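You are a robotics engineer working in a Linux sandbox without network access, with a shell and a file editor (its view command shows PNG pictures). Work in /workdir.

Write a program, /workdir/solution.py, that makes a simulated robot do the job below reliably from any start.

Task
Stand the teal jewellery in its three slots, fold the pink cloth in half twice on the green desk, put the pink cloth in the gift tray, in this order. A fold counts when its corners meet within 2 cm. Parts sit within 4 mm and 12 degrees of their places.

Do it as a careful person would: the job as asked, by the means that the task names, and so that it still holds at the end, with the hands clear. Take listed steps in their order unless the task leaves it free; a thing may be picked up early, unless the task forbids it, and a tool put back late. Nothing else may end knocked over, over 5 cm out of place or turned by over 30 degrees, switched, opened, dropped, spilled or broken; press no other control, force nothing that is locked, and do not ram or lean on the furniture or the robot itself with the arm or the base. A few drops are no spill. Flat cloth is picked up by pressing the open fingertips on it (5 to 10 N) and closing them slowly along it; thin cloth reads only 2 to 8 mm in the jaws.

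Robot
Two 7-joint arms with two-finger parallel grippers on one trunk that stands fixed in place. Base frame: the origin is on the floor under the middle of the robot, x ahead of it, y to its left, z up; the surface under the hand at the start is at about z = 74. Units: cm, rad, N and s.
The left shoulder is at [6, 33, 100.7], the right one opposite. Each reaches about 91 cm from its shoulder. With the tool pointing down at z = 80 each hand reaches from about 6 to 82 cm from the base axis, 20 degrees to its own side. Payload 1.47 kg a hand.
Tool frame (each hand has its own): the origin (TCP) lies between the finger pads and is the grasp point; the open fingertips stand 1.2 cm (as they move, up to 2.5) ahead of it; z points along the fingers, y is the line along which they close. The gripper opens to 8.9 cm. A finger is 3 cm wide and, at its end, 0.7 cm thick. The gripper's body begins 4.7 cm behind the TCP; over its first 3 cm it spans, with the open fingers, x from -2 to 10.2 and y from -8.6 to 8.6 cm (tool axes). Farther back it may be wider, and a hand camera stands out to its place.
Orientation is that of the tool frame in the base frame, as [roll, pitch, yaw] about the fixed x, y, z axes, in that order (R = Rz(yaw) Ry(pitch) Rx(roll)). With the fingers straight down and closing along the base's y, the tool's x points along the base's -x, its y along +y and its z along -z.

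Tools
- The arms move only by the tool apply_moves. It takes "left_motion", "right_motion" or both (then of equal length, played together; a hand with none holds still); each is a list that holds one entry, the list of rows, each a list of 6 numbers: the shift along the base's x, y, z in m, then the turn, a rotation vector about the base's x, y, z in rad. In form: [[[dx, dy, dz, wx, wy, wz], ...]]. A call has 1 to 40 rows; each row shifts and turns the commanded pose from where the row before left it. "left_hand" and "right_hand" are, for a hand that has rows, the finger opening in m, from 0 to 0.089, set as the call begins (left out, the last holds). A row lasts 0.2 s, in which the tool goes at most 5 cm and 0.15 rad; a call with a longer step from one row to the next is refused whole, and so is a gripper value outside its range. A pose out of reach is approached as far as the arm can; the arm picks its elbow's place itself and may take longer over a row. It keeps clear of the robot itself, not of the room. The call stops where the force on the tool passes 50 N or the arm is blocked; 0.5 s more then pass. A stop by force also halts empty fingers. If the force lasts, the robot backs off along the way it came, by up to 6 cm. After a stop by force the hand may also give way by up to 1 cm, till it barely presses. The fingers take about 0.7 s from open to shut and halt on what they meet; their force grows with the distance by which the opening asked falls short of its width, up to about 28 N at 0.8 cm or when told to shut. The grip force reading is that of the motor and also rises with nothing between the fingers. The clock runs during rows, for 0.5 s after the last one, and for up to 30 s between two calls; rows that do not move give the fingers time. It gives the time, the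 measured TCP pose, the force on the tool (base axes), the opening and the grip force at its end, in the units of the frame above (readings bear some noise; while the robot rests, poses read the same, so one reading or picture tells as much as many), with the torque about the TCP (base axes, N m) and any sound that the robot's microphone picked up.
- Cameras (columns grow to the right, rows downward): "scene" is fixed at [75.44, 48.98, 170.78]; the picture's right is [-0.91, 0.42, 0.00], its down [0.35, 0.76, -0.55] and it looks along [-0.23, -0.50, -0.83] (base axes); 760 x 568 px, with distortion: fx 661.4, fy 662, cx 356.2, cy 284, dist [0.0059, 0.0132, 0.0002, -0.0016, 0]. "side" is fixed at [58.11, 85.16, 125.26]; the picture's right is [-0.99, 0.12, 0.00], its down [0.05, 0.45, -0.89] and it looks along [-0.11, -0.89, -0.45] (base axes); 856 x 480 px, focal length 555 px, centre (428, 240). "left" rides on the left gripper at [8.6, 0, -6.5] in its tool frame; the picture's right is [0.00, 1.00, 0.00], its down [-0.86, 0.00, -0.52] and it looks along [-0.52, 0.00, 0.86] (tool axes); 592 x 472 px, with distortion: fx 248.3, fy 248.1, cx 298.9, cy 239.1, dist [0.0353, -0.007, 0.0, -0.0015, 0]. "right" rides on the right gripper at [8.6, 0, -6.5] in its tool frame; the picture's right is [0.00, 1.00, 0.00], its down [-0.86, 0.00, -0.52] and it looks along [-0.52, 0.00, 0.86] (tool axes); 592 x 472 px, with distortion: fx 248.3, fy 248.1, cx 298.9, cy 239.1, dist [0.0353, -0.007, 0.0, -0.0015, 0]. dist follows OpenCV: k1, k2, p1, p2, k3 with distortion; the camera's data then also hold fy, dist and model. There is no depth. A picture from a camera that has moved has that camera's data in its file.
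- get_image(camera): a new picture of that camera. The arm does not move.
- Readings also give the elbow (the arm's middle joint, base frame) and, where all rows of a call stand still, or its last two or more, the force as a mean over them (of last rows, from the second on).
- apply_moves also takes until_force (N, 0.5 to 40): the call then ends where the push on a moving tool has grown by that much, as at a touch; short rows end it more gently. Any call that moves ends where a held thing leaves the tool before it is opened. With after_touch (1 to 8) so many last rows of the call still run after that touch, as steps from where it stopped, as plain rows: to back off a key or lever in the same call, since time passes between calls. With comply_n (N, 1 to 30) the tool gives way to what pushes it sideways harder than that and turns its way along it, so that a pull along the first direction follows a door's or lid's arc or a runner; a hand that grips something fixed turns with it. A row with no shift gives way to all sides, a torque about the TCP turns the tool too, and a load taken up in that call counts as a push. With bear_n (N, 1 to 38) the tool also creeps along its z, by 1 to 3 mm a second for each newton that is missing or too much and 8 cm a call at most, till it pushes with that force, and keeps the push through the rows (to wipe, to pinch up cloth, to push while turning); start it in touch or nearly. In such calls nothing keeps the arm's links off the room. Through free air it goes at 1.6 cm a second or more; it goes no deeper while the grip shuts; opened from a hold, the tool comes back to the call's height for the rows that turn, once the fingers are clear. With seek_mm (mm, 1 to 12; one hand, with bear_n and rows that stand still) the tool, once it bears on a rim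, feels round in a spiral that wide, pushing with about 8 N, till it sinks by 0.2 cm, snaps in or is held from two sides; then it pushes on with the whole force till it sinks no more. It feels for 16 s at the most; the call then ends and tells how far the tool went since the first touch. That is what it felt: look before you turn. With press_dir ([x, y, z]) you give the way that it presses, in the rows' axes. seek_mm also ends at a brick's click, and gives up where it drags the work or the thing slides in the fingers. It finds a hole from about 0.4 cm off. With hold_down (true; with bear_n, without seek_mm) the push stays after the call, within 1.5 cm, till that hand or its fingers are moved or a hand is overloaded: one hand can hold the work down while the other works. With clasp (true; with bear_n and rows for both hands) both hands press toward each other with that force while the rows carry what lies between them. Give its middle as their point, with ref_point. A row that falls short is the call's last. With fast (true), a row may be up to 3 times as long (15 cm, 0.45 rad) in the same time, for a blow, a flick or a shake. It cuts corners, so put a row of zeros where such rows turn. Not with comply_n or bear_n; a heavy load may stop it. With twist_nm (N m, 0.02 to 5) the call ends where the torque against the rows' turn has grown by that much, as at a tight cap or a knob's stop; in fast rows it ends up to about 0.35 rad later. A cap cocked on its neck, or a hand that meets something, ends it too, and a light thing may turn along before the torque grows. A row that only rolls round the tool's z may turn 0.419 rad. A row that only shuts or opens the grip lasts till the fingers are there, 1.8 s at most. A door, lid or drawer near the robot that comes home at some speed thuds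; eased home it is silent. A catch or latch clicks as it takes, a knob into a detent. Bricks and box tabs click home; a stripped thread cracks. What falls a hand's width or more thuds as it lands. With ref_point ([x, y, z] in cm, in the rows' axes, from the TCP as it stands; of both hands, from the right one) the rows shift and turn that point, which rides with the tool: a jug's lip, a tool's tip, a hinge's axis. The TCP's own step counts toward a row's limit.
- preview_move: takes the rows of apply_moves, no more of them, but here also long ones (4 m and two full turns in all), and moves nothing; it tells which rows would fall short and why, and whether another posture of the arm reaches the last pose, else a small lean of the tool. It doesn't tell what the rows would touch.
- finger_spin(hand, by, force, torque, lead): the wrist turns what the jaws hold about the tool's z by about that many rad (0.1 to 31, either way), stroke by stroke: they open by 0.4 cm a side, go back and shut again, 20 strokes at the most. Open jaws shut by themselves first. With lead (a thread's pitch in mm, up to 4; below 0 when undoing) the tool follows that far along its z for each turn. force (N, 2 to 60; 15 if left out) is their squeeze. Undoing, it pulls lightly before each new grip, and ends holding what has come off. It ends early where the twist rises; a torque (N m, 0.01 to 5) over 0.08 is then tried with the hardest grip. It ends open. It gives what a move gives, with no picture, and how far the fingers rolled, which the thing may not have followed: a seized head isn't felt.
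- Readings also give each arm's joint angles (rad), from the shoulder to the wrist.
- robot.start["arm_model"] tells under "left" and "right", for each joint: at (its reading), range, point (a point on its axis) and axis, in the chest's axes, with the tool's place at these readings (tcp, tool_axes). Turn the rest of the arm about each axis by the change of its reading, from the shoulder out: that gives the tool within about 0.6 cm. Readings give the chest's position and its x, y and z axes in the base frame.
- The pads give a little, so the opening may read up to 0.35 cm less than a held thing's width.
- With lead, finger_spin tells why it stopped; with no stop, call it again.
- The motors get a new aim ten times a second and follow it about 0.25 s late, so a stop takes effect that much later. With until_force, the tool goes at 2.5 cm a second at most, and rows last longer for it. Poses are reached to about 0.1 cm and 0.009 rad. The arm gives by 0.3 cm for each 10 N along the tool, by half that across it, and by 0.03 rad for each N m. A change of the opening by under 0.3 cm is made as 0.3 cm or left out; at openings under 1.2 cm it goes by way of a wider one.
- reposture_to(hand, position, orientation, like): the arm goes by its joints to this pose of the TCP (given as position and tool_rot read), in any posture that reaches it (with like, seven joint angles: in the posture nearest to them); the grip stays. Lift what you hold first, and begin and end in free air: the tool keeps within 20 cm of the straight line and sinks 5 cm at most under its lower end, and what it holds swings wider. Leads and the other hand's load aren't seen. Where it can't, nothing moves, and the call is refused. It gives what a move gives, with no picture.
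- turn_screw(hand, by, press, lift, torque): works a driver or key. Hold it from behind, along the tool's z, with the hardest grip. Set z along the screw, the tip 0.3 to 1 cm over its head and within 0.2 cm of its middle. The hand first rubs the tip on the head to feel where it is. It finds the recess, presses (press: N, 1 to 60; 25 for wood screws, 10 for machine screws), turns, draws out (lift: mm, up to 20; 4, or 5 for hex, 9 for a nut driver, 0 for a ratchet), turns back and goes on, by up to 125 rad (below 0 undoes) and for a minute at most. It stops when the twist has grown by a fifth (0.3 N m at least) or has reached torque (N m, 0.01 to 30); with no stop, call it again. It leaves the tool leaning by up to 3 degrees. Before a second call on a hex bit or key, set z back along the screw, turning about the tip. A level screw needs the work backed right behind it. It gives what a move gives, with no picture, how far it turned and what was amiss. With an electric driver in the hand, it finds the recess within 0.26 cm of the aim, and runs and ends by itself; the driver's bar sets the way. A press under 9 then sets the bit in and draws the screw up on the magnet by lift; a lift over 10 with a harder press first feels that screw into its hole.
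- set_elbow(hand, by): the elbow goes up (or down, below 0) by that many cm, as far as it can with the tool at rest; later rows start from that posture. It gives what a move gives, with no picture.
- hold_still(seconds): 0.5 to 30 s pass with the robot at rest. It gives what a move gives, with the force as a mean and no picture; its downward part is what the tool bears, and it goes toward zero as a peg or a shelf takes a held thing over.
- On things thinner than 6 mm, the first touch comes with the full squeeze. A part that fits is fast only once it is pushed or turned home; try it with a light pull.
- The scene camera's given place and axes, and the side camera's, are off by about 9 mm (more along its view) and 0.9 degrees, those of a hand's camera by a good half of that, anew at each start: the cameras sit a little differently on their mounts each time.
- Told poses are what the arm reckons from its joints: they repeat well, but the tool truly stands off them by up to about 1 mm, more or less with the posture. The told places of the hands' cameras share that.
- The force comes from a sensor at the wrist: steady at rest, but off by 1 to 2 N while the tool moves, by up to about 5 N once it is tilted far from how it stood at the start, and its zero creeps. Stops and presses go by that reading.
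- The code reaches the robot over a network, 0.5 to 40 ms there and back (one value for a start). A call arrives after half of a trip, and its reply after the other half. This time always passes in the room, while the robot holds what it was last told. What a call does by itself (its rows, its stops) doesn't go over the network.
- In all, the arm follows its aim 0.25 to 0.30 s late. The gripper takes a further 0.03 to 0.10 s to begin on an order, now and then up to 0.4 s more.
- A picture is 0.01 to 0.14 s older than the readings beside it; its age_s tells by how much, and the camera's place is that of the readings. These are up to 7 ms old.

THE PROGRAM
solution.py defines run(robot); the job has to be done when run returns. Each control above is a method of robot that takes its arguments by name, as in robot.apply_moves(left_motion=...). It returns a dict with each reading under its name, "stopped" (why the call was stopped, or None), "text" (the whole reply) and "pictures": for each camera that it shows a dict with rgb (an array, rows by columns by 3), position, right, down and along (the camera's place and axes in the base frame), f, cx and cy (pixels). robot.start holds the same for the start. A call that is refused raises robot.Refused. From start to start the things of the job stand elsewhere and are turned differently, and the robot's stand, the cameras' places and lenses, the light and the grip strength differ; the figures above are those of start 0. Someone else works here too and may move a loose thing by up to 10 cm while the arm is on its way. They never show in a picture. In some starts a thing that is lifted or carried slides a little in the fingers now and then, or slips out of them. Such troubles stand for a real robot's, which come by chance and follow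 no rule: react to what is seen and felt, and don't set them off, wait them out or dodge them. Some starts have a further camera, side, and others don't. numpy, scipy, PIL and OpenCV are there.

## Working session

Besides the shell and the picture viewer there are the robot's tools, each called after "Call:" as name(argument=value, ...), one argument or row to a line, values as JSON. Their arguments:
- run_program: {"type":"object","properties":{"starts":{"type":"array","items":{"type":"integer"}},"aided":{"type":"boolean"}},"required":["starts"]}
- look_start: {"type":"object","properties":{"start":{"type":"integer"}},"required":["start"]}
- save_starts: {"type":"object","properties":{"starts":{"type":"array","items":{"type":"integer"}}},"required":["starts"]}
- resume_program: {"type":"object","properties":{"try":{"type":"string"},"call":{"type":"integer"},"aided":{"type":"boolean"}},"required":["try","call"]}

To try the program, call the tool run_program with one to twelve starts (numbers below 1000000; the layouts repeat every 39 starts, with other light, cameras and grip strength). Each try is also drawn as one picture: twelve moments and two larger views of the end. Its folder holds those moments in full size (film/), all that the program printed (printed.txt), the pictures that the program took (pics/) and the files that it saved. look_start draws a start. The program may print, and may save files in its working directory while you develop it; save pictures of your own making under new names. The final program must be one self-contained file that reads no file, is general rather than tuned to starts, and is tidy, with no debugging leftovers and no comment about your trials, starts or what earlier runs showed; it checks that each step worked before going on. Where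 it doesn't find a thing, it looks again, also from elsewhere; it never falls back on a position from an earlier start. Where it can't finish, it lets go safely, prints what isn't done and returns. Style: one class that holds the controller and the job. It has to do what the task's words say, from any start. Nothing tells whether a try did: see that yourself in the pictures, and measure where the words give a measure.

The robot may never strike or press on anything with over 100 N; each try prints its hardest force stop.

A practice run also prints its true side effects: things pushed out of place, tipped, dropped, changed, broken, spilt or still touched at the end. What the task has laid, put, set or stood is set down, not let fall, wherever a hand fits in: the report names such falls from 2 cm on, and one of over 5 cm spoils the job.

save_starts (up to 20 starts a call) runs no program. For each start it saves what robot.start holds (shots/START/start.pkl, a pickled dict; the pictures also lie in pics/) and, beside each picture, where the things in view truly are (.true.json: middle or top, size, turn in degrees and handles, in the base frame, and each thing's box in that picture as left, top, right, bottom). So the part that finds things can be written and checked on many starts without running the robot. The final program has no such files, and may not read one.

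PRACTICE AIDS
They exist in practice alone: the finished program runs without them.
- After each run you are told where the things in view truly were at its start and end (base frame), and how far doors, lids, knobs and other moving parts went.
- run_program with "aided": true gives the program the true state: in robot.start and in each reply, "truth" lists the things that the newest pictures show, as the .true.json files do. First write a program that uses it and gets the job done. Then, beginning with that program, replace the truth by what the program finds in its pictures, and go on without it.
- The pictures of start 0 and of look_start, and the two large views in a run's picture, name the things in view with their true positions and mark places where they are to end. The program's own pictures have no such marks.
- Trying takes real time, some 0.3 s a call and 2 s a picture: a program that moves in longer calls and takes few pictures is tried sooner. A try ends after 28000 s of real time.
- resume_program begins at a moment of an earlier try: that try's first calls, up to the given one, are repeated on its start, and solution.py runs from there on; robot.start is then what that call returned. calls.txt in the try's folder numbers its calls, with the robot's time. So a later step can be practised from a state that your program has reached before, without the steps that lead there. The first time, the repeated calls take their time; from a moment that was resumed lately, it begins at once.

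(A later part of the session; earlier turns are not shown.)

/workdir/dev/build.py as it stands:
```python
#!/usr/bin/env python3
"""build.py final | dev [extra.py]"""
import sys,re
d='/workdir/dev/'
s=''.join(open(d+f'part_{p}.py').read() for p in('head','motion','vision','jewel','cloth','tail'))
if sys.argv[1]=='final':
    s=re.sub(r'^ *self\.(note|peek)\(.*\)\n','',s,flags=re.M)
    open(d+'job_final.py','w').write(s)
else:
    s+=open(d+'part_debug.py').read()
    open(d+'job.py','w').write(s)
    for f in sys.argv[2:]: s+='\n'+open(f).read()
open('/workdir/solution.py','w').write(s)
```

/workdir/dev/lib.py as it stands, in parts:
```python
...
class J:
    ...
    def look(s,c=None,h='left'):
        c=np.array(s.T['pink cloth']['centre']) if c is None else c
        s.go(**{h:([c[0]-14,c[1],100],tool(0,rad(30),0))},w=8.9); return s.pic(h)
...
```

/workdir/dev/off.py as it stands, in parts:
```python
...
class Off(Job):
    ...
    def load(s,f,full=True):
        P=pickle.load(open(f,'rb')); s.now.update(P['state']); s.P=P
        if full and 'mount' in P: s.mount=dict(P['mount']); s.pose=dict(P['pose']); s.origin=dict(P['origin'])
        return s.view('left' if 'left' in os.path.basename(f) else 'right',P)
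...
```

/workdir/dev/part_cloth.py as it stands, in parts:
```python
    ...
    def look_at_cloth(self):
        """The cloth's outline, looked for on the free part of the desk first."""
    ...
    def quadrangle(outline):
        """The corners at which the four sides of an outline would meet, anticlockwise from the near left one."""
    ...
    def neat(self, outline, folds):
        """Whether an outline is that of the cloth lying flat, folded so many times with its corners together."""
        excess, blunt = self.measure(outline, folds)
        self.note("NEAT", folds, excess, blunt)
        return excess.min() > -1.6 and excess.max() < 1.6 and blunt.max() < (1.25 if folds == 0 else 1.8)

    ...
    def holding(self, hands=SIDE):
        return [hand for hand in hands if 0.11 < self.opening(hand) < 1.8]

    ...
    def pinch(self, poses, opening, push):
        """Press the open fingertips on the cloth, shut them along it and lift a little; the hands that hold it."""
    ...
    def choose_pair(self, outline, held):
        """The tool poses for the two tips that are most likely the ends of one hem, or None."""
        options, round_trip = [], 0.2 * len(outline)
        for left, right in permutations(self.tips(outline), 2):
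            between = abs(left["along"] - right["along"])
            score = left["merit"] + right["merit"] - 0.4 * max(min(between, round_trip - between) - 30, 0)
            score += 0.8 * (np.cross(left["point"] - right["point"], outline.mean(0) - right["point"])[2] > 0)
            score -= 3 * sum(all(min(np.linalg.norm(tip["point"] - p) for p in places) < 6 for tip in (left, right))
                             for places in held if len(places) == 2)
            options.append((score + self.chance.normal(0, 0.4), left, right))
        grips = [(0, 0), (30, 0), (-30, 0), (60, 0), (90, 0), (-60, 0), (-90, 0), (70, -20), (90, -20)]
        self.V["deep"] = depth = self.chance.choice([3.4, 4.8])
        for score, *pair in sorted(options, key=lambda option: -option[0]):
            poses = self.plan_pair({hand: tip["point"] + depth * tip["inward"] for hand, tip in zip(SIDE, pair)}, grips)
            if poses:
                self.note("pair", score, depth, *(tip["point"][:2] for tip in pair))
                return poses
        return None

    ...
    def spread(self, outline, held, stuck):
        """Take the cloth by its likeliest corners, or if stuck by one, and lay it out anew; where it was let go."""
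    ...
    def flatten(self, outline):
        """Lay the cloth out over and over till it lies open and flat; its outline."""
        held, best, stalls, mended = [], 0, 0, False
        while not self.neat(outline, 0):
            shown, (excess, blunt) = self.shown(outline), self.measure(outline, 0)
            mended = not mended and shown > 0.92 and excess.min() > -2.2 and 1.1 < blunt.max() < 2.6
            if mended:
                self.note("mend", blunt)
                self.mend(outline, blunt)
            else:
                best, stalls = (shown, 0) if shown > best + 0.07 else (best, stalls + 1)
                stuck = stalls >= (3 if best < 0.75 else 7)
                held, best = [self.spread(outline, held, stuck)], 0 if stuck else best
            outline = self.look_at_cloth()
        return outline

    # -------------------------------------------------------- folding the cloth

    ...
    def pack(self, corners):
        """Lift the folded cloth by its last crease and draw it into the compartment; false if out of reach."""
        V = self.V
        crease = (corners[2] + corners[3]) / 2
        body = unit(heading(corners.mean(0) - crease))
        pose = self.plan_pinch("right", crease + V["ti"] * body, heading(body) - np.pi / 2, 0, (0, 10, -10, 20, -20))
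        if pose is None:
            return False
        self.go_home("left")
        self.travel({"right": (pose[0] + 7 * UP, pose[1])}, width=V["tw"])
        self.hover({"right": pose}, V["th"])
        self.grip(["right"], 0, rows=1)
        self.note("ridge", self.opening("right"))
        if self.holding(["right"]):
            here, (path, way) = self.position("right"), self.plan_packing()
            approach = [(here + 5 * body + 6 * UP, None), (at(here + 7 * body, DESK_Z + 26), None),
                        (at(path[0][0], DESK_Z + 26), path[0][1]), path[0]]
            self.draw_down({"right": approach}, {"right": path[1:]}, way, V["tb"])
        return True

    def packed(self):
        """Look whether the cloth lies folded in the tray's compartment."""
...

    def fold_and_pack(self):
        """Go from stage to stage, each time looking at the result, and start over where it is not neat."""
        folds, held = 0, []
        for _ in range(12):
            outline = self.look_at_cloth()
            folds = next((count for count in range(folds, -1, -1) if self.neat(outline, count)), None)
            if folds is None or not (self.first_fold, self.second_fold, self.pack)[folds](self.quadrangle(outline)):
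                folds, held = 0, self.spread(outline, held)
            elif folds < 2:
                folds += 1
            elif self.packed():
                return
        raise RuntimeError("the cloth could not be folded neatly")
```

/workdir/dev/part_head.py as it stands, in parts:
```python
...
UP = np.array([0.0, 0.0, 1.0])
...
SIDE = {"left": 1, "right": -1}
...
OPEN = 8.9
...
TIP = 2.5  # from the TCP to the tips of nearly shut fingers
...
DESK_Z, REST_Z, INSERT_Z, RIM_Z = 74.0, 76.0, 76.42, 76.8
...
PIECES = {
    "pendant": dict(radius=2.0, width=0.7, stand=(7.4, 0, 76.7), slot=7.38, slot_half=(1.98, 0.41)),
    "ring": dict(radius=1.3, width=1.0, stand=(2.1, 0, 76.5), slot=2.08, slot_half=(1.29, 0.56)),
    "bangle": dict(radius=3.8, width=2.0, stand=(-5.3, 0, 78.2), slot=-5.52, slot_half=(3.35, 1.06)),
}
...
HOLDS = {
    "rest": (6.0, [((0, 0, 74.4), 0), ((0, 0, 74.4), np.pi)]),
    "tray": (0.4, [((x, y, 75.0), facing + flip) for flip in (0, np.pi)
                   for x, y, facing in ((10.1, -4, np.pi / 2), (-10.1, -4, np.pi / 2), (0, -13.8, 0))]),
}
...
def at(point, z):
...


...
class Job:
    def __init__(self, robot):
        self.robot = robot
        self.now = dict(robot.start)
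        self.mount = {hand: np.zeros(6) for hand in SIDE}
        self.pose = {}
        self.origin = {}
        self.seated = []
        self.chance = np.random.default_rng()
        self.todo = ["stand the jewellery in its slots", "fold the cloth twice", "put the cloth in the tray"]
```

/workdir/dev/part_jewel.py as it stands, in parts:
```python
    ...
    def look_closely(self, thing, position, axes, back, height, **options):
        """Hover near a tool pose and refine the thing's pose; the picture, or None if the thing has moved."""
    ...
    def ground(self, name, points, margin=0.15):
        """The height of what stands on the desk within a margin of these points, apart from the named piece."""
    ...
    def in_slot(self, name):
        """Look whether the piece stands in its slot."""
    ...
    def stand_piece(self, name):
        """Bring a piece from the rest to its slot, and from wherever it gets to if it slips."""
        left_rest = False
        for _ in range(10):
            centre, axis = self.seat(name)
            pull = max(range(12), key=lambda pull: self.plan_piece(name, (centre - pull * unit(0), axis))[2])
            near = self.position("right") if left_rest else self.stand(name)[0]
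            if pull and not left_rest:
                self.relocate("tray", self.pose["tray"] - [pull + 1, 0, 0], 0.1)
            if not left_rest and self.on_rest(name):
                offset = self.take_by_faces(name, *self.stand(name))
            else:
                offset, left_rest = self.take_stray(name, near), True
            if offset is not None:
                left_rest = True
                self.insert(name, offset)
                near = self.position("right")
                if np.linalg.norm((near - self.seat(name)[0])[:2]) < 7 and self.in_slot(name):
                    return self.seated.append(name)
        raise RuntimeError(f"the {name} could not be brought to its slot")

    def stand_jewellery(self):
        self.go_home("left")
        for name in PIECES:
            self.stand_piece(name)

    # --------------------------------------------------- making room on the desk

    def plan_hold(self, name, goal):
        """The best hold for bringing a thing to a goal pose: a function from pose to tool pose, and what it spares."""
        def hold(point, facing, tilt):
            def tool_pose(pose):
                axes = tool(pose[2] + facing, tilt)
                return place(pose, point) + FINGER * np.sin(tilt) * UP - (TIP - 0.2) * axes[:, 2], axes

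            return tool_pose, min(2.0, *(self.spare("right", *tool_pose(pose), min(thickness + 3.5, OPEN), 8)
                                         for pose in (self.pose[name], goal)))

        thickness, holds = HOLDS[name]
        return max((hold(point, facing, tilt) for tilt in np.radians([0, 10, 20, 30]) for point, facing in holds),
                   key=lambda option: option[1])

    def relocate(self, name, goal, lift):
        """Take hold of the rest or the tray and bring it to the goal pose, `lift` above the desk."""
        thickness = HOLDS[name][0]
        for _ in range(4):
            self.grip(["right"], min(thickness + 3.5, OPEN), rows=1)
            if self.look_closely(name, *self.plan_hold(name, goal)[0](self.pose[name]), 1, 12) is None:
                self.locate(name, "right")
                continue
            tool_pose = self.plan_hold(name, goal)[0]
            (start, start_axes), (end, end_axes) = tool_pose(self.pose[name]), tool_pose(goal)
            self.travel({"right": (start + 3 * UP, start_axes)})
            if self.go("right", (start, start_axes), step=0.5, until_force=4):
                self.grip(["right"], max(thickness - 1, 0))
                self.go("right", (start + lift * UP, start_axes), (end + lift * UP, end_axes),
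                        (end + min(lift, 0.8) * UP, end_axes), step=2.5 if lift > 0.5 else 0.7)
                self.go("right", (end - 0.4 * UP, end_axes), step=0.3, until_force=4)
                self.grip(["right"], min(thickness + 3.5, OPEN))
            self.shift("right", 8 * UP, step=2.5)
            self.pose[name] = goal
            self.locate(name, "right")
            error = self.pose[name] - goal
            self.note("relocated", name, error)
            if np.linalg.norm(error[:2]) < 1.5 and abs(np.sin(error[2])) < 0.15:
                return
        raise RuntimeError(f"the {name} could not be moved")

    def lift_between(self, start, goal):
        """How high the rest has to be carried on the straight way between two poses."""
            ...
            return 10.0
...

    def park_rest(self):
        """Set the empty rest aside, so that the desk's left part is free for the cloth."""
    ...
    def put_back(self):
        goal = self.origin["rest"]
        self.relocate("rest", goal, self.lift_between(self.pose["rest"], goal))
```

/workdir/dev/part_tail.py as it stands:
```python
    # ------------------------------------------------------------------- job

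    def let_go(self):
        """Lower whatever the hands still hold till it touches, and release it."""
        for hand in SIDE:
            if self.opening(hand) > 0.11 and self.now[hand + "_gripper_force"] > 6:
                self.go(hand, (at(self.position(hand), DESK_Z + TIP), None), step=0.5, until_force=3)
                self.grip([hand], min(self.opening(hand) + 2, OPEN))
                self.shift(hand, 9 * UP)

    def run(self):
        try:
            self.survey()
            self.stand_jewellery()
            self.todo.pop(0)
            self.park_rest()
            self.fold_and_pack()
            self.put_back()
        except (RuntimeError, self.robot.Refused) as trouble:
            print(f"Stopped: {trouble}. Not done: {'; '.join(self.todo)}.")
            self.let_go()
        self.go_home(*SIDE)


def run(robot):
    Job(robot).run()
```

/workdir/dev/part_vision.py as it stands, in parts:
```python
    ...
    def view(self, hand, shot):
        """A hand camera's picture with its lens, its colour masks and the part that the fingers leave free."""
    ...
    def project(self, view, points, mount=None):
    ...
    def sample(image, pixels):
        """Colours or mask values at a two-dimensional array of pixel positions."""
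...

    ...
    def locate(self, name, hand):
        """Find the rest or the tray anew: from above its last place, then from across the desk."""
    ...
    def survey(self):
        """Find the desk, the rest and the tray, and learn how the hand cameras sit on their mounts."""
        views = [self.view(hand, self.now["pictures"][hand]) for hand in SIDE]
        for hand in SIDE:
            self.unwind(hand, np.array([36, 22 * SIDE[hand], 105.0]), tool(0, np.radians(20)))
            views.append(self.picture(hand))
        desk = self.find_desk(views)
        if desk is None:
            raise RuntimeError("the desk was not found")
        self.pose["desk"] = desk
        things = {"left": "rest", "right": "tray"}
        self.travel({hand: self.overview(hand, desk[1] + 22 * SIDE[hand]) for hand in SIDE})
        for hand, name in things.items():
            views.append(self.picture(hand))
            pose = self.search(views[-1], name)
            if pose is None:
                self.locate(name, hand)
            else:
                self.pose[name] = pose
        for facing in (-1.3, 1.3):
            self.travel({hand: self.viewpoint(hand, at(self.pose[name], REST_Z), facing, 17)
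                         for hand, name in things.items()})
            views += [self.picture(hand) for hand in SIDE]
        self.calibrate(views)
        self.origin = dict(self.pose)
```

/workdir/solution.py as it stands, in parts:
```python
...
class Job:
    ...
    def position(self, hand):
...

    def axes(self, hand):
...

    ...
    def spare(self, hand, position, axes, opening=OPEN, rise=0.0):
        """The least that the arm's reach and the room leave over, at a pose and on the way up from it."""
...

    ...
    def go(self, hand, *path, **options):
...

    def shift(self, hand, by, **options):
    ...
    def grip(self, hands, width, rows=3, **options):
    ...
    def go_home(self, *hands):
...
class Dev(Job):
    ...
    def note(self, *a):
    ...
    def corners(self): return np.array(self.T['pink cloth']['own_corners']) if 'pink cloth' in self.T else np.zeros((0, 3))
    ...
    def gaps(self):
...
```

```bash
cd /workdir; cp dev/part_cloth.py dev/old_cloth_062.py; python3 - <<'E'
import re
def sub(f,a,b,n=1):
    s=open(f).read(); assert s.count(a)>=1,(f,a); open(f,'w').write(s.replace(a,b) if n==0 else s.replace(a,b,n))
c='dev/part_cloth.py'
sub(c,'self.chance.normal(0, 0.4), left, right','self.chance.normal(0, 0.25), left, right')
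sub(c,'''        while not self.neat(outline, 0):
            shown''','''        for _ in range(30):
            if self.neat(outline, 0):
                return outline
            shown''')
sub(c,'''            outline = self.look_at_cloth()
        return outline

    # -------------------------------------------------------- folding''','''            outline = self.look_at_cloth()
        raise RuntimeError("the cloth could not be spread flat")

    # -------------------------------------------------------- folding''')
sub(c,'''        if pose is None:
            return False
        self.go_home("left")
''','''        if pose is None or self.ground(None, corners).max() > DESK_Z:
            return False
        self.go_home("left")
        self.locate("tray", "right")
''')
sub(c,'''        if self.holding(["right"]):
            here''','''        if self.holding(["right"]) or self.pinch({"right": pose}, 4.5, 7):
            here''')
s=open(c).read(); i=s.index('    def fold_and_pack')
s=s[:i]+'''    def fold_and_pack(self):
        """Go from stage to stage, each time looking at the result, and start over where it is not neat."""
        folds = 0
        for _ in range(24):
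            outline = self.look_at_cloth()
            folds = next((count for count in range(folds, 0, -1) if self.neat(outline, count)), 0)
            self.done["fold the cloth twice"] = folds == 2
            if folds == 0:
                outline = self.flatten(outline)
            if not (self.first_fold, self.second_fold, self.pack)[folds](self.quadrangle(outline)):
                self.spread(outline, [], False)
                folds = 0
            elif folds < 2:
                folds += 1
            elif self.packed():
                self.done["put the cloth in the tray"] = True
                return
        raise RuntimeError("the cloth could not be folded neatly")

'''
open(c,'w').write(s)
h='dev/part_head.py'
sub(h,'''        self.todo = ["stand the jewellery in its slots", "fold the cloth twice", "put the cloth in the tray"]
''','''        self.done = dict.fromkeys(["fold the cloth twice", "put the cloth in the tray"], False)
''')
sub(h,'''    "rest": (6.0, [((0, 0, 74.4), 0), ((0, 0, 74.4), np.pi)]),''','''    "rest": (6.0, [((x, 0, 74.4), flip) for x in (0, 3, -3, 5.5, -5.5) for flip in (0, np.pi)]),''')
v='dev/part_vision.py'
sub(v,'''        self.origin = dict(self.pose)
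''','')
j='dev/part_jewel.py'
sub(j,'''            if pull and not left_rest:
                self.relocate''','''            if pull and not left_rest:
                self.origin.setdefault("tray", self.pose["tray"])
                self.relocate''')
sub(j,'''    def stand_jewellery(self):
        self.go_home("left")
        for name in PIECES:
            self.stand_piece(name)
''','''    def stand_jewellery(self):
        """Stand each piece in its slot, till a last look shows all of them there."""
        self.go_home("left")
        for _ in range(3):
            for name in PIECES:
                if name not in self.seated:
                    self.stand_piece(name)
            self.seated = [name for name in PIECES if self.in_slot(name)]
            if len(self.seated) == len(PIECES):
                return
        raise RuntimeError("the jewellery does not stay in its slots")
''')
sub(j,'''    def plan_hold(self, name, goal):
        """The best hold for bringing a thing to a goal pose: a function from pose to tool pose, and what it spares."""''','''    def plan_hold(self, name, goal, view=None):
        """The best hold for bringing a thing to a goal pose: a function from pose to tool pose, and what it spares.

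        Holds at which the view shows cloth between the fingers are shunned.
        """''')
sub(j,'''            return tool_pose, min(2.0, *(self.spare("right", *tool_pose(pose), min(thickness + 3.5, OPEN), 8)
                                         for pose in (self.pose[name], goal)))

        thickness, holds = HOLDS[name]
''','''            position, axes = tool_pose(self.pose[name])
            cloth = self.sample(view["pink"], self.project(view, position + jaws @ axes.T)).mean() if view else 0
            spares = (self.spare("right", *tool_pose(pose), opening, 8) for pose in (self.pose[name], goal))
            return tool_pose, min(2.0, *spares) - 6 * cloth

        thickness, holds = HOLDS[name]
        opening = min(thickness + 3.5, OPEN)
        jaws = np.array([[(x, y * (opening / 2 + 0.7), TIP) for x in (-2, 0, 2) for y in np.linspace(-1, 1, 15)]])
''')
sub(j,'''            if self.look_closely(name, *self.plan_hold(name, goal)[0](self.pose[name]), 1, 12) is None:
                self.locate(name, "right")
                continue
            tool_pose = self.plan_hold(name, goal)[0]
''','''            view = self.look_closely(name, *self.plan_hold(name, goal)[0](self.pose[name]), 1, 12)
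            if view is None:
                self.locate(name, "right")
                continue
            tool_pose = self.plan_hold(name, goal, view)[0]
''')
sub(j,'''        goal = self.origin["rest"]
        self.relocate("rest", goal, self.lift_between(self.pose["rest"], goal))
''','''        """Return what was moved aside to where it stood."""
        self.go_home("left")
        for name, goal in list(self.origin.items()):
            if np.linalg.norm((self.pose[name] - goal) * [1, 1, 10]) > 3:
                self.relocate(name, goal, self.lift_between(self.pose[name], goal) if name == "rest" else 0.1)
            del self.origin[name]
''')
open('dev/part_tail.py','w').write('''    # ------------------------------------------------------------------- job

    def let_go(self):
        """Lower whatever the hands still hold till it touches, and release it."""
        for hand in SIDE:
            if self.opening(hand) > 0.11 and self.now[hand + "_gripper_force"] > 6:
                self.go(hand, (at(self.position(hand), DESK_Z + TIP), None), step=0.5, until_force=3)
                self.grip([hand], min(self.opening(hand) + 2, OPEN))
                self.shift(hand, 9 * UP)

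    def attempt(self, *steps):
        """Take steps in their order; where one can't be finished, let go and leave out the rest."""
        try:
            for step in steps:
                step()
            return True
        except (RuntimeError, self.robot.Refused) as trouble:
            print(f"Stopped: {trouble}.")
            self.let_go()
            return False

    def run(self):
        finished = self.attempt(self.survey, self.stand_jewellery, self.park_rest, self.fold_and_pack)
        self.attempt(self.put_back)
        if finished:
            self.attempt(self.stand_jewellery)
        self.go_home(*SIDE)
        undone = [f"stand the {name} in its slot" for name in PIECES if name not in self.seated]
        undone += [step for step, done in self.done.items() if not done]
        undone += [f"put the {name} back" for name in self.origin]
        print(f"Not done: {'; '.join(undone)}." if undone else "The job is done.")


def run(robot):
    Job(robot).run()
''')
E
cat > dev/x14.py <<'E'
class Enough(Exception): pass
LIMIT = 720
def rel(j):
    C = j.corners(); return f"{(C - C.mean(0))[:, :2].round(1).tolist()} z {np.round(C[:, 2] - 74, 1)} max {max(j.gaps())}"
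def wrap_stage(j, name, before=None):
    f = getattr(j, name)
    def g(*a, **k):
        if before: before()
        j.note('R', name, 'begin', j.gaps()); j.story.append(name[:2] + name[-1]); r = f(*a, **k); j.note('R', name, 'end', r if isinstance(r, (bool, np.bool_)) else '', rel(j)); return r
    setattr(j, name, g)
def MAIN(j):
    C = j.chance.choice; look = j.look_at_cloth; j.V = dict(j.V)
    def limited():
        if j.now['clock'] > LIMIT: raise Enough
        return look()
    j.look_at_cloth = limited
    def v2(): j.V.update(low=float(C([0.5, 1.2, 1.9]))); j.note('R V', j.V['low'])
    def v3(): j.V.update(tb=float(C([0, 2]))); j.note('R V', j.V['tb'])
    wrap_stage(j, 'first_fold'); wrap_stage(j, 'second_fold', v2); wrap_stage(j, 'pack', v3); wrap_stage(j, 'packed'); wrap_stage(j, 'mend')
    j.survey(); ok = j.attempt(j.stand_jewellery); print('jewels', ok, round(j.now['clock'])); j.note('R jewels', ok)
    j.park_rest()
    try:
        while True:
            j.story.clear(); j.fold_and_pack(); print(*j.story, 'OK', max(j.gaps()), round(j.now['clock']))
    except Enough: print(*j.story)
E
python3 dev/build.py dev dev/x14.py; python3 -c "
import ast;ast.parse(open('solution.py').read())"; python3 -m pyflakes solution.py 2>/dev/null | head; grep -n "origin" dev/part_*.py | head -20; python3 - <<'E'
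import json,glob
for s in range(39):
    f=glob.glob(f'/workdir/shots/{s}/**/*scene*.true.json',recursive=True)
    if not f: continue
    T=json.load(open(f[0])); T=T if isinstance(T,list) else T.get('things',T)
    d=[t for t in T if t['name']=='green desk']
    print(s, round(d[0]['top'][0]-25) if d else None, end='; ')
E
```

```text
dev/part_debug.py:23:        pickle.dump(dict(shot, hand=hand, state=state, truth=dict(self.T), mount=dict(self.mount), pose=dict(self.pose), origin=dict(self.origin), calls=self.calls), open(f'p{self.n:03d}_{hand}.pkl', 'wb'))
dev/part_debug.py:66:        self.mount, self.pose, self.origin = P['mount'], P['pose'], P['origin']
dev/part_head.py:172:        self.origin = {}
dev/part_jewel.py:331:                self.origin.setdefault("tray", self.pose["tray"])
dev/part_jewel.py:432:                self.origin["rest"] = rest
dev/part_jewel.py:439:        for name, goal in list(self.origin.items()):
dev/part_jewel.py:442:            del self.origin[name]
dev/part_tail.py:30:        undone += [f"put the {name} back" for name in self.origin]
0 40; 1 40; 2 35; 3 30; 4 30; 5 40; 6 40; 7 35; 8 35; 9 50; 10 35; 11 25; 12 35; 13 50; 14 40; 15 30; 16 30; 17 35; 18 40; 19 35; 20 35; 21 35; 22 50; 23 35; 24 35; 25 30; 26 30; 27 25; 28 35; 29 35; 30 30; 31 35; 32 40; 33 35; 34 40; 35 45; 36 40; 37 40; 38 25; 
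```

Call:
run_program(
  starts=[105,130,131,212,213,214,215,216,217,218,219,220],
  aided=true,
)

```text
start 105: the program ran to its end; ended at 730 s after 380 calls; force stops 0; side effects: none; picture: runs/063_start105/film.png
truly, at the start (base frame, cm): blue gift tray middle [44.6, -28.1, 75.4], turned -8.0 degrees; teal resin bangle middle [34.0, 20.0, 78.2], turned 107.0 degrees; teal resin ring middle [36.3, 12.9, 76.5], turned 107.0 degrees; teal resin pendant middle [37.9, 7.9, 76.7], turned 107.0 degrees; pink cloth middle [54.7, 21.5, 75.9], its own corners [[62.9, 13.9, 74.1], [52.4, 17.6, 74.1], [53.6, 31.9, 74.1], [49.7, 29.0, 76.9]], 20% lying open; green desk top [49.9, -6.2, 74.0], turned -90.0 degrees; gift tray top [44.0, -31.8, 74.4], turned -8.0 degrees; jewellery rest middle [35.6, 15.0, 75.0], turned -73.0 degrees
truly, at the end (base frame, cm): blue gift tray middle [44.4, -28.1, 75.4], turned -8.0 degrees; teal resin bangle middle [40.2, -17.4, 78.6], turned -8.0 degrees; teal resin ring middle [47.9, -18.5, 76.9], turned -8.0 degrees; teal resin pendant middle [53.1, -19.3, 77.1], turned -8.0 degrees; pink cloth middle [45.4, 8.1, 74.3], its own corners [[59.1, 22.9, 74.1], [55.1, 0.6, 74.3], [31.7, -0.4, 74.4], [31.2, 19.8, 75.8]], 81% lying open; green desk top [49.9, -6.2, 74.0], turned -90.0 degrees; gift tray top [43.9, -31.8, 74.4], turned -8.0 degrees; jewellery rest middle [61.0, -34.7, 75.0], turned -103.0 degrees; door lever middle [77.2, 56.2, 102.1], turned to -0.0 degrees (shut 0.0, open 40.0)
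truly, parts that move: door lever turns from 0 (shut) to 40 (open) degrees: -0 at the start, -0 to -0 on the way, -0 at the end
jewels True 112
0.17 0.89 0.93 med 0.94 0.23 0.29 0.22 0.29 0.74 0.82 0.3 0.56 0.71 0.78

start 130: the program ran to its end; ended at 757 s after 384 calls; force stops 0; side effects: none; picture: runs/063_start130/film.png
truly, at the start (base frame, cm): blue gift tray middle [65.6, -38.8, 75.4], turned 0.0 degrees; teal resin bangle middle [66.0, 25.8, 78.2], turned 58.0 degrees; teal resin ring middle [62.1, 19.5, 76.5], turned 58.0 degrees; teal resin pendant middle [59.3, 15.0, 76.7], turned 58.0 degrees; pink cloth middle [74.1, 12.8, 75.6], its own corners [[75.5, 2.4, 74.1], [68.8, 10.1, 74.1], [80.5, 24.0, 74.1], [72.9, 20.6, 75.8]], 23% lying open; green desk top [74.9, -6.2, 74.0], turned -90.0 degrees; gift tray top [65.6, -42.5, 74.4], turned 0.0 degrees; jewellery rest middle [63.3, 21.4, 75.0], turned -122.0 degrees
truly, at the end (base frame, cm): blue gift tray middle [65.6, -38.8, 75.4], turned 0.0 degrees; teal resin bangle middle [60.1, -28.9, 78.6], turned 0.0 degrees; teal resin ring middle [67.6, -28.7, 76.9], turned 1.0 degrees; teal resin pendant middle [72.9, -28.8, 77.1], turned 0.0 degrees; pink cloth middle [62.0, 2.5, 75.0], its own corners [[70.9, 8.3, 75.1], [73.3, 5.2, 74.1], [62.9, -5.1, 74.1], [59.3, -2.7, 75.7]], 34% lying open; green desk top [74.9, -6.2, 74.0], turned -90.0 degrees; gift tray top [65.6, -42.5, 74.4], turned 0.0 degrees; jewellery rest middle [62.6, -12.2, 75.0], turned -166.0 degrees
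truly, parts that move: door lever turns from 0 (shut) to 40 (open) degrees: -0 at the start, -0 to -0 on the way, -0 at the end
jewels True 115
0.23 0.49 0.59 0.25 0.28 0.35 0.3 0.21 0.31 0.27 0.25 0.23 0.27

start 131: the program ran to its end; ended at 739 s after 370 calls; force stops 0; side effects: none; picture: runs/063_start131/film.png
truly, at the start (base frame, cm): blue gift tray middle [68.5, -22.3, 75.4], turned -48.0 degrees; teal resin bangle middle [50.2, 25.1, 78.2], turned 104.0 degrees; teal resin ring middle [52.0, 17.9, 76.5], turned 104.0 degrees; teal resin pendant middle [53.3, 12.7, 76.7], turned 104.0 degrees; pink cloth middle [72.5, 18.4, 75.8], its own corners [[72.8, 7.4, 74.1], [67.4, 18.2, 74.1], [80.2, 28.4, 74.1], [73.5, 26.5, 76.2]], 23% lying open; green desk top [64.9, -11.2, 74.0], turned -90.0 degrees; gift tray top [65.7, -24.8, 74.4], turned -48.0 degrees; jewellery rest middle [51.5, 20.0, 75.0], turned -76.0 degrees
truly, at the end (base frame, cm): blue gift tray middle [64.7, -22.3, 75.4], turned -48.0 degrees; teal resin bangle middle [68.3, -11.3, 78.6], turned -47.0 degrees; teal resin ring middle [73.7, -17.2, 76.9], turned 132.0 degrees; teal resin pendant middle [77.0, -21.0, 77.1], turned -48.0 degrees; pink cloth middle [64.6, 17.4, 74.5], its own corners [[76.5, 6.9, 75.4], [71.3, 23.7, 74.1], [55.5, 34.1, 74.9], [49.9, 12.3, 75.7]], 69% lying open; green desk top [64.9, -11.2, 74.0], turned -90.0 degrees; gift tray top [62.0, -24.7, 74.4], turned -48.0 degrees; door lever middle [92.2, 51.2, 102.1], turned to -0.0 degrees (shut 0.0, open 40.0)
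truly, parts that move: door lever turns from 0 (shut) to 40 (open) degrees: -0 at the start, -0 to -0 on the way, -0 at the end
jewels True 156
0.21 0.38 0.67 0.7 0.87 0.98 fid 0.5 sed 0.3 0.37 0.28 0.34 0.38 0.36

start 212: the program ran to its end; ended at 778 s after 388 calls; force stops 0; side effects: none; picture: runs/063_start212/film.png
truly, at the start (base frame, cm): blue gift tray middle [57.3, -35.6, 75.4], turned 78.0 degrees; teal resin bangle middle [43.8, 24.5, 78.2], turned 86.0 degrees; teal resin ring middle [43.3, 17.1, 76.5], turned 86.0 degrees; teal resin pendant middle [43.0, 11.8, 76.7], turned 86.0 degrees; pink cloth middle [65.1, 17.6, 75.6], its own corners [[73.0, 8.0, 74.1], [61.3, 11.8, 74.1], [62.8, 29.6, 74.1], [61.0, 25.7, 75.5]], 24% lying open; green desk top [59.9, -6.2, 74.0], turned -90.0 degrees; gift tray top [61.0, -36.4, 74.4], turned 78.0 degrees; jewellery rest middle [43.5, 19.2, 75.0], turned -94.0 degrees
truly, at the end (base frame, cm): blue gift tray middle [57.4, -35.6, 75.4], turned 78.0 degrees; teal resin bangle middle [46.4, -39.2, 78.6], turned 78.0 degrees; teal resin ring middle [48.1, -31.6, 76.9], turned 78.0 degrees; teal resin pendant middle [49.1, -26.4, 77.1], turned 78.0 degrees; pink cloth middle [45.6, 3.9, 75.1], its own corners [[57.4, 4.5, 74.5], [46.0, 4.7, 75.4], [44.0, -4.1, 76.5], [44.4, 15.2, 75.2]], 32% lying open; green desk top [59.9, -6.2, 74.0], turned -90.0 degrees; gift tray top [61.0, -36.4, 74.4], turned 78.0 degrees; jewellery rest middle [63.4, -15.0, 75.0], turned 176.0 degrees
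truly, parts that move: door lever turns from 0 (shut) to 40 (open) degrees: -0 at the start, -0 to -0 on the way, -0 at the end
jewels True 115
0.23 0.47 0.49 0.22 0.27 0.36 0.85 0.82 0.34 0.54 0.87 0.38 0.71

start 213: the program ran to its end; ended at 730 s after 379 calls; force stops 1, the hardest at 50 N; side effects: none; picture: runs/063_start213/film.png
truly, at the start (base frame, cm): blue gift tray middle [63.5, -18.6, 75.4], turned -112.0 degrees; teal resin bangle middle [50.3, 20.6, 78.2], turned 83.0 degrees; teal resin ring middle [49.4, 13.2, 76.5], turned 83.0 degrees; teal resin pendant middle [48.7, 7.9, 76.7], turned 83.0 degrees; pink cloth middle [70.0, 17.9, 75.6], its own corners [[77.4, 7.6, 74.1], [66.6, 13.7, 74.1], [73.4, 28.1, 74.1], [65.1, 25.0, 76.4]], 26% lying open; green desk top [64.9, -6.2, 74.0], turned -90.0 degrees; gift tray top [60.1, -17.2, 74.4], turned -112.0 degrees; jewellery rest middle [49.6, 15.4, 75.0], turned -97.0 degrees
truly, at the end (base frame, cm): blue gift tray middle [63.6, -18.6, 75.4], turned -112.0 degrees; teal resin bangle middle [74.9, -17.5, 78.6], turned 68.0 degrees; teal resin ring middle [72.1, -24.3, 76.9], turned 68.0 degrees; teal resin pendant middle [70.1, -29.3, 77.1], turned 68.0 degrees; pink cloth middle [69.3, 13.3, 74.4], its own corners [[69.9, 2.2, 74.8], [56.9, 14.2, 74.2], [72.2, 33.9, 74.8], [61.3, 11.7, 77.1]], 43% lying open; green desk top [64.9, -6.2, 74.0], turned -90.0 degrees; gift tray top [60.2, -17.2, 74.4], turned -112.0 degrees; door lever middle [92.2, 56.1, 102.1], turned to -0.0 degrees (shut 0.0, open 40.0)
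truly, parts that move: door lever turns from 0 (shut) to 40 (open) degrees: -0 at the start, -0 to -0 on the way, -0 at the end
jewels True 123
0.24 0.42 0.25 0.39 0.24 0.31 0.37 0.32 0.56 0.33 0.38 0.33 0.33

start 214: the program ran to its end; ended at 741 s after 377 calls; force stops 0; side effects: none; picture: runs/063_start214/film.png
truly, at the start (base frame, cm): blue gift tray middle [60.0, -41.0, 75.4], turned -141.0 degrees; teal resin bangle middle [48.5, 9.8, 78.2], turned 62.0 degrees; teal resin ring middle [45.0, 3.3, 76.5], turned 62.0 degrees; teal resin pendant middle [42.5, -1.4, 76.7], turned 62.0 degrees; pink cloth middle [65.9, 0.9, 75.9], its own corners [[66.3, -8.5, 74.1], [59.4, 1.6, 75.1], [71.8, 9.8, 74.1], [66.8, 7.7, 76.1]], 20% lying open; green desk top [59.9, -16.2, 74.0], turned -90.0 degrees; gift tray top [57.7, -38.1, 74.4], turned -141.0 degrees; jewellery rest middle [46.0, 5.2, 75.0], turned -118.0 degrees
truly, at the end (base frame, cm): blue gift tray middle [60.1, -41.0, 75.4], turned -141.0 degrees; teal resin bangle middle [70.9, -45.2, 78.6], turned -141.0 degrees; teal resin ring middle [64.7, -50.2, 76.9], turned 39.0 degrees; teal resin pendant middle [60.6, -53.5, 77.1], turned 39.0 degrees; pink cloth middle [54.5, 6.2, 74.4], its own corners [[41.8, -9.0, 74.1], [41.7, 19.7, 74.1], [59.3, 21.1, 74.7], [65.7, -0.9, 74.1]], 75% lying open; green desk top [59.9, -16.2, 74.0], turned -90.0 degrees; gift tray top [57.8, -38.1, 74.4], turned -141.0 degrees; jewellery rest middle [46.9, -23.7, 75.0], turned -148.0 degrees; door lever middle [87.2, 46.2, 102.1], turned to -0.0 degrees (shut 0.0, open 40.0)
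truly, parts that move: door lever turns from 0 (shut) to 40 (open) degrees: -0 at the start, -0 to -0 on the way, -0 at the end
jewels True 129
0.17 0.41 0.22 0.36 0.45 0.44 0.73 0.68 0.91 0.83 0.52 0.65 0.89

start 215: the program ran to its end; ended at 763 s after 373 calls; force stops 1, the hardest at 55 N; side effects: none; picture: runs/063_start215/film.png
truly, at the start (base frame, cm): blue gift tray middle [55.1, -28.1, 75.4], turned 153.0 degrees; teal resin bangle middle [47.9, 26.8, 78.2], turned 81.0 degrees; teal resin ring middle [46.7, 19.5, 76.5], turned 81.0 degrees; teal resin pendant middle [45.8, 14.2, 76.7], turned 81.0 degrees; pink cloth middle [61.1, 21.4, 75.7], its own corners [[65.4, 11.7, 74.1], [56.7, 17.8, 74.1], [61.1, 31.3, 74.1], [65.2, 30.8, 74.1]], 23% lying open; green desk top [59.9, -6.2, 74.0], turned -90.0 degrees; gift tray top [56.8, -24.8, 74.4], turned 153.0 degrees; jewellery rest middle [47.1, 21.6, 75.0], turned -99.0 degrees
truly, at the end (base frame, cm): blue gift tray middle [55.2, -28.1, 75.4], turned 153.0 degrees; teal resin bangle middle [55.3, -39.4, 78.6], turned -27.0 degrees; teal resin ring middle [48.7, -36.0, 76.9], turned -28.0 degrees; teal resin pendant middle [43.9, -33.6, 77.1], turned -27.0 degrees; pink cloth middle [56.8, 11.3, 74.4], its own corners [[42.4, -2.5, 74.1], [65.8, -2.1, 74.1], [69.3, 24.8, 74.1], [44.0, 26.1, 74.1]], 82% lying open; green desk top [59.9, -6.2, 74.0], turned -90.0 degrees; gift tray top [56.8, -24.8, 74.4], turned 153.0 degrees; jewellery rest middle [71.1, -34.8, 75.0], turned -114.0 degrees
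truly, parts that move: door lever turns from 0 (shut) to 40 (open) degrees: -0 at the start, -0 to -0 on the way, -0 at the end
jewels True 142
0.22 0.21 0.3 0.24 0.45 0.79 0.9 0.35 0.52 0.36 0.55 0.4

start 216: the program ran to its end; ended at 774 s after 396 calls; force stops 4, the hardest at 81 N; side effects: none; picture: runs/063_start216/film.png
truly, at the start (base frame, cm): blue gift tray middle [55.6, -29.7, 75.4], turned 59.0 degrees; teal resin bangle middle [43.1, 31.4, 78.2], turned 95.0 degrees; teal resin ring middle [43.8, 24.0, 76.5], turned 95.0 degrees; teal resin pendant middle [44.2, 18.7, 76.7], turned 95.0 degrees; pink cloth middle [60.0, 23.4, 75.8], its own corners [[61.9, 13.3, 74.1], [55.4, 21.2, 74.1], [65.5, 33.9, 74.1], [57.7, 30.4, 76.2]], 22% lying open; green desk top [59.9, -6.2, 74.0], turned -90.0 degrees; gift tray top [58.7, -31.6, 74.4], turned 59.0 degrees; jewellery rest middle [43.6, 26.2, 75.0], turned -85.0 degrees; door lever middle [87.2, 56.2, 102.1], turned to -0.0 degrees (shut 0.0, open 40.0)
truly, at the end (base frame, cm): blue gift tray middle [55.6, -29.7, 75.4], turned 59.0 degrees; teal resin bangle middle [44.0, -29.5, 78.6], turned 59.0 degrees; teal resin ring middle [48.0, -22.9, 76.9], turned 59.0 degrees; teal resin pendant middle [50.7, -18.3, 77.1], turned 59.0 degrees; pink cloth middle [46.3, 23.9, 75.3], its own corners [[39.3, 20.8, 74.2], [58.0, 22.2, 74.1], [53.7, 34.6, 74.1], [50.2, 17.6, 74.4]], 27% lying open; green desk top [59.9, -6.2, 74.0], turned -90.0 degrees; gift tray top [58.7, -31.6, 74.4], turned 59.0 degrees
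truly, parts that move: door lever turns from 0 (shut) to 40 (open) degrees: -0 at the start, -0 to -0 on the way, -0 at the end
jewels True 111
0.2 0.28 0.41 0.43 0.32 0.34 0.32 0.35 0.43 0.38 0.36 0.23 0.29 0.28

start 217: the program ran to its end; ended at 734 s after 412 calls; force stops 7, the hardest at 67 N; side effects: none; picture: runs/063_start217/film.png
truly, at the start (base frame, cm): blue gift tray middle [72.6, -28.4, 75.4], turned 76.0 degrees; teal resin bangle middle [63.0, 14.6, 78.2], turned 104.0 degrees; teal resin ring middle [64.8, 7.4, 76.5], turned 104.0 degrees; teal resin pendant middle [66.0, 2.2, 76.7], turned 104.0 degrees; pink cloth middle [81.5, 13.7, 75.7], its own corners [[83.1, 3.3, 74.1], [76.5, 11.1, 74.1], [87.8, 23.8, 74.1], [83.0, 22.5, 77.2]], 22% lying open; green desk top [74.9, -11.2, 74.0], turned -90.0 degrees; gift tray top [76.2, -29.3, 74.4], turned 76.0 degrees; jewellery rest middle [64.2, 9.5, 75.0], turned -76.0 degrees
truly, at the end (base frame, cm): blue gift tray middle [72.6, -28.4, 75.4], turned 76.0 degrees; teal resin bangle middle [61.5, -31.7, 78.6], turned 76.0 degrees; teal resin ring middle [63.4, -24.1, 76.9], turned 76.0 degrees; teal resin pendant middle [64.7, -18.8, 77.1], turned -104.0 degrees; pink cloth middle [75.6, 5.8, 74.5], its own corners [[65.6, -10.5, 74.1], [62.9, 18.0, 74.1], [79.6, 22.7, 74.7], [81.4, -1.6, 74.0]], 66% lying open; green desk top [74.9, -11.2, 74.0], turned -90.0 degrees; gift tray top [76.2, -29.3, 74.4], turned 76.0 degrees; door lever middle [102.2, 51.2, 102.1], turned to -0.0 degrees (shut 0.0, open 40.0); jewellery rest middle [65.0, -44.3, 75.0], turned -16.0 degrees
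truly, parts that move: door lever turns from 0 (shut) to 40 (open) degrees: -0 at the start, -0 to -0 on the way, -0 at the end
jewels True 128
0.2 0.51 0.54 0.27 0.4 0.36 0.51 0.83 0.87 0.21 0.32 0.23 0.16 0.24

start 218: the program ran to its end; ended at 731 s after 380 calls; force stops 0; side effects: none; picture: runs/063_start218/film.png
truly, at the start (base frame, cm): blue gift tray middle [60.0, -20.8, 75.4], turned 90.0 degrees; teal resin bangle middle [43.8, 19.0, 78.2], turned 95.0 degrees; teal resin ring middle [44.4, 11.6, 76.5], turned 95.0 degrees; teal resin pendant middle [44.8, 6.3, 76.7], turned 95.0 degrees; pink cloth middle [62.6, 13.8, 75.7], its own corners [[65.6, 4.0, 74.1], [57.4, 11.2, 74.2], [65.5, 25.7, 74.1], [63.1, 23.5, 76.5]], 22% lying open; green desk top [59.9, -6.2, 74.0], turned -90.0 degrees; gift tray top [63.7, -20.7, 74.4], turned 90.0 degrees; jewellery rest middle [44.2, 13.7, 75.0], turned -85.0 degrees
truly, at the end (base frame, cm): blue gift tray middle [60.1, -20.8, 75.4], turned 90.0 degrees; teal resin bangle middle [50.2, -26.6, 78.6], turned 90.0 degrees; teal resin ring middle [50.1, -18.8, 76.9], turned 90.0 degrees; teal resin pendant middle [50.1, -13.3, 77.1], turned 91.0 degrees; pink cloth middle [48.9, 11.3, 74.5], its own corners [[52.9, 3.7, 75.7], [60.6, 5.7, 74.1], [36.2, 0.6, 74.3], [37.4, 24.2, 74.1]], 55% lying open; green desk top [59.9, -6.2, 74.0], turned -90.0 degrees; gift tray top [63.8, -20.7, 74.4], turned 90.0 degrees; jewellery rest middle [47.1, -39.3, 75.0], turned -25.0 degrees
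truly, parts that move: door lever turns from 0 (shut) to 40 (open) degrees: -0 at the start, -0 to -0 on the way, -0 at the end
jewels True 110
0.2 0.41 0.47 0.69 0.97 fid 0.48 sed 0.25 pak pad 0.26 OK 0.8 402
0.27 0.26 0.27 0.19 0.37 0.45 0.45 0.51

start 219: the program ran to its end; ended at 760 s after 392 calls; force stops 0; side effects: none; picture: runs/063_start219/film.png
truly, at the start (base frame, cm): blue gift tray middle [60.5, -39.5, 75.4], turned 18.0 degrees; teal resin bangle middle [42.6, 9.2, 78.2], turned 124.0 degrees; teal resin ring middle [46.7, 3.1, 76.5], turned 124.0 degrees; teal resin pendant middle [49.7, -1.3, 76.7], turned 124.0 degrees; pink cloth middle [64.7, 2.7, 75.5], its own corners [[70.2, -6.0, 74.1], [60.1, -1.4, 74.1], [66.4, 15.5, 74.1], [68.8, 13.3, 74.1]], 27% lying open; green desk top [59.9, -16.2, 74.0], turned -90.0 degrees; gift tray top [61.7, -43.0, 74.4], turned 18.0 degrees; jewellery rest middle [45.5, 4.9, 75.0], turned -56.0 degrees
truly, at the end (base frame, cm): blue gift tray middle [60.6, -39.6, 75.4], turned 18.0 degrees; teal resin bangle middle [52.0, -32.0, 78.6], turned 18.0 degrees; teal resin ring middle [59.4, -29.5, 76.9], turned 18.0 degrees; teal resin pendant middle [64.4, -27.8, 77.1], turned 19.0 degrees; pink cloth middle [46.8, 8.1, 75.3], its own corners [[53.0, 1.3, 75.8], [52.8, 2.9, 74.3], [50.3, 4.2, 75.4], [44.3, 14.3, 75.5]], 24% lying open; green desk top [59.9, -16.2, 74.0], turned -90.0 degrees; gift tray top [61.8, -43.1, 74.4], turned 18.0 degrees
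truly, parts that move: door lever turns from 0 (shut) to 40 (open) degrees: -0 at the start, -0 to -0 on the way, -0 at the end
jewels True 123
0.25 0.72 0.94 fid 0.49 sed 0.23 pak pad 0.26 OK 1.5 352
0.29 0.29 0.18 0.25 0.18 0.28 0.39 0.66 0.34 0.84

start 220: the program ran to its end; ended at 741 s after 392 calls; force stops 8, the hardest at 235 N; side effects: pressed on the robot itself with the arm or base; picture: runs/063_start220/film.png
truly, at the start (base frame, cm): blue gift tray middle [54.5, -44.8, 75.4], turned 107.0 degrees; teal resin bangle middle [39.7, 1.6, 78.2], turned 110.0 degrees; teal resin ring middle [42.3, -5.3, 76.5], turned 110.0 degrees; teal resin pendant middle [44.1, -10.3, 76.7], turned 110.0 degrees; pink cloth middle [59.4, -0.1, 75.5], its own corners [[66.0, -10.8, 74.1], [55.6, -5.3, 74.1], [56.6, 12.2, 74.1], [59.9, 9.9, 74.3]], 30% lying open; green desk top [54.9, -21.2, 74.0], turned -90.0 degrees; gift tray top [58.1, -43.7, 74.4], turned 107.0 degrees; jewellery rest middle [41.5, -3.3, 75.0], turned -70.0 degrees
truly, at the end (base frame, cm): blue gift tray middle [54.6, -44.8, 75.4], turned 107.0 degrees; teal resin bangle middle [46.6, -52.7, 78.6], turned -73.0 degrees; teal resin ring middle [44.5, -45.7, 76.9], turned -73.0 degrees; teal resin pendant middle [42.9, -40.6, 77.1], turned -73.0 degrees; pink cloth middle [40.3, -2.2, 75.7], its own corners [[31.0, -3.6, 74.7], [43.1, 5.1, 76.9], [45.9, -0.5, 74.1], [40.6, -8.6, 74.0]], 24% lying open; green desk top [54.9, -21.2, 74.0], turned -90.0 degrees; gift tray top [58.1, -43.7, 74.4], turned 107.0 degrees; jewellery rest middle [41.9, -28.6, 75.0], turned 5.0 degrees
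truly, parts that move: door lever turns from 0 (shut) to 40 (open) degrees: -0 at the start, -0 to -0 on the way, -0 at the end
jewels True 126
0.3 0.8 0.79 0.8 0.29 0.3 0.79 0.97 fid 0.49 0.61 0.67 0.96 fid 0.49 0.49 0.42
```

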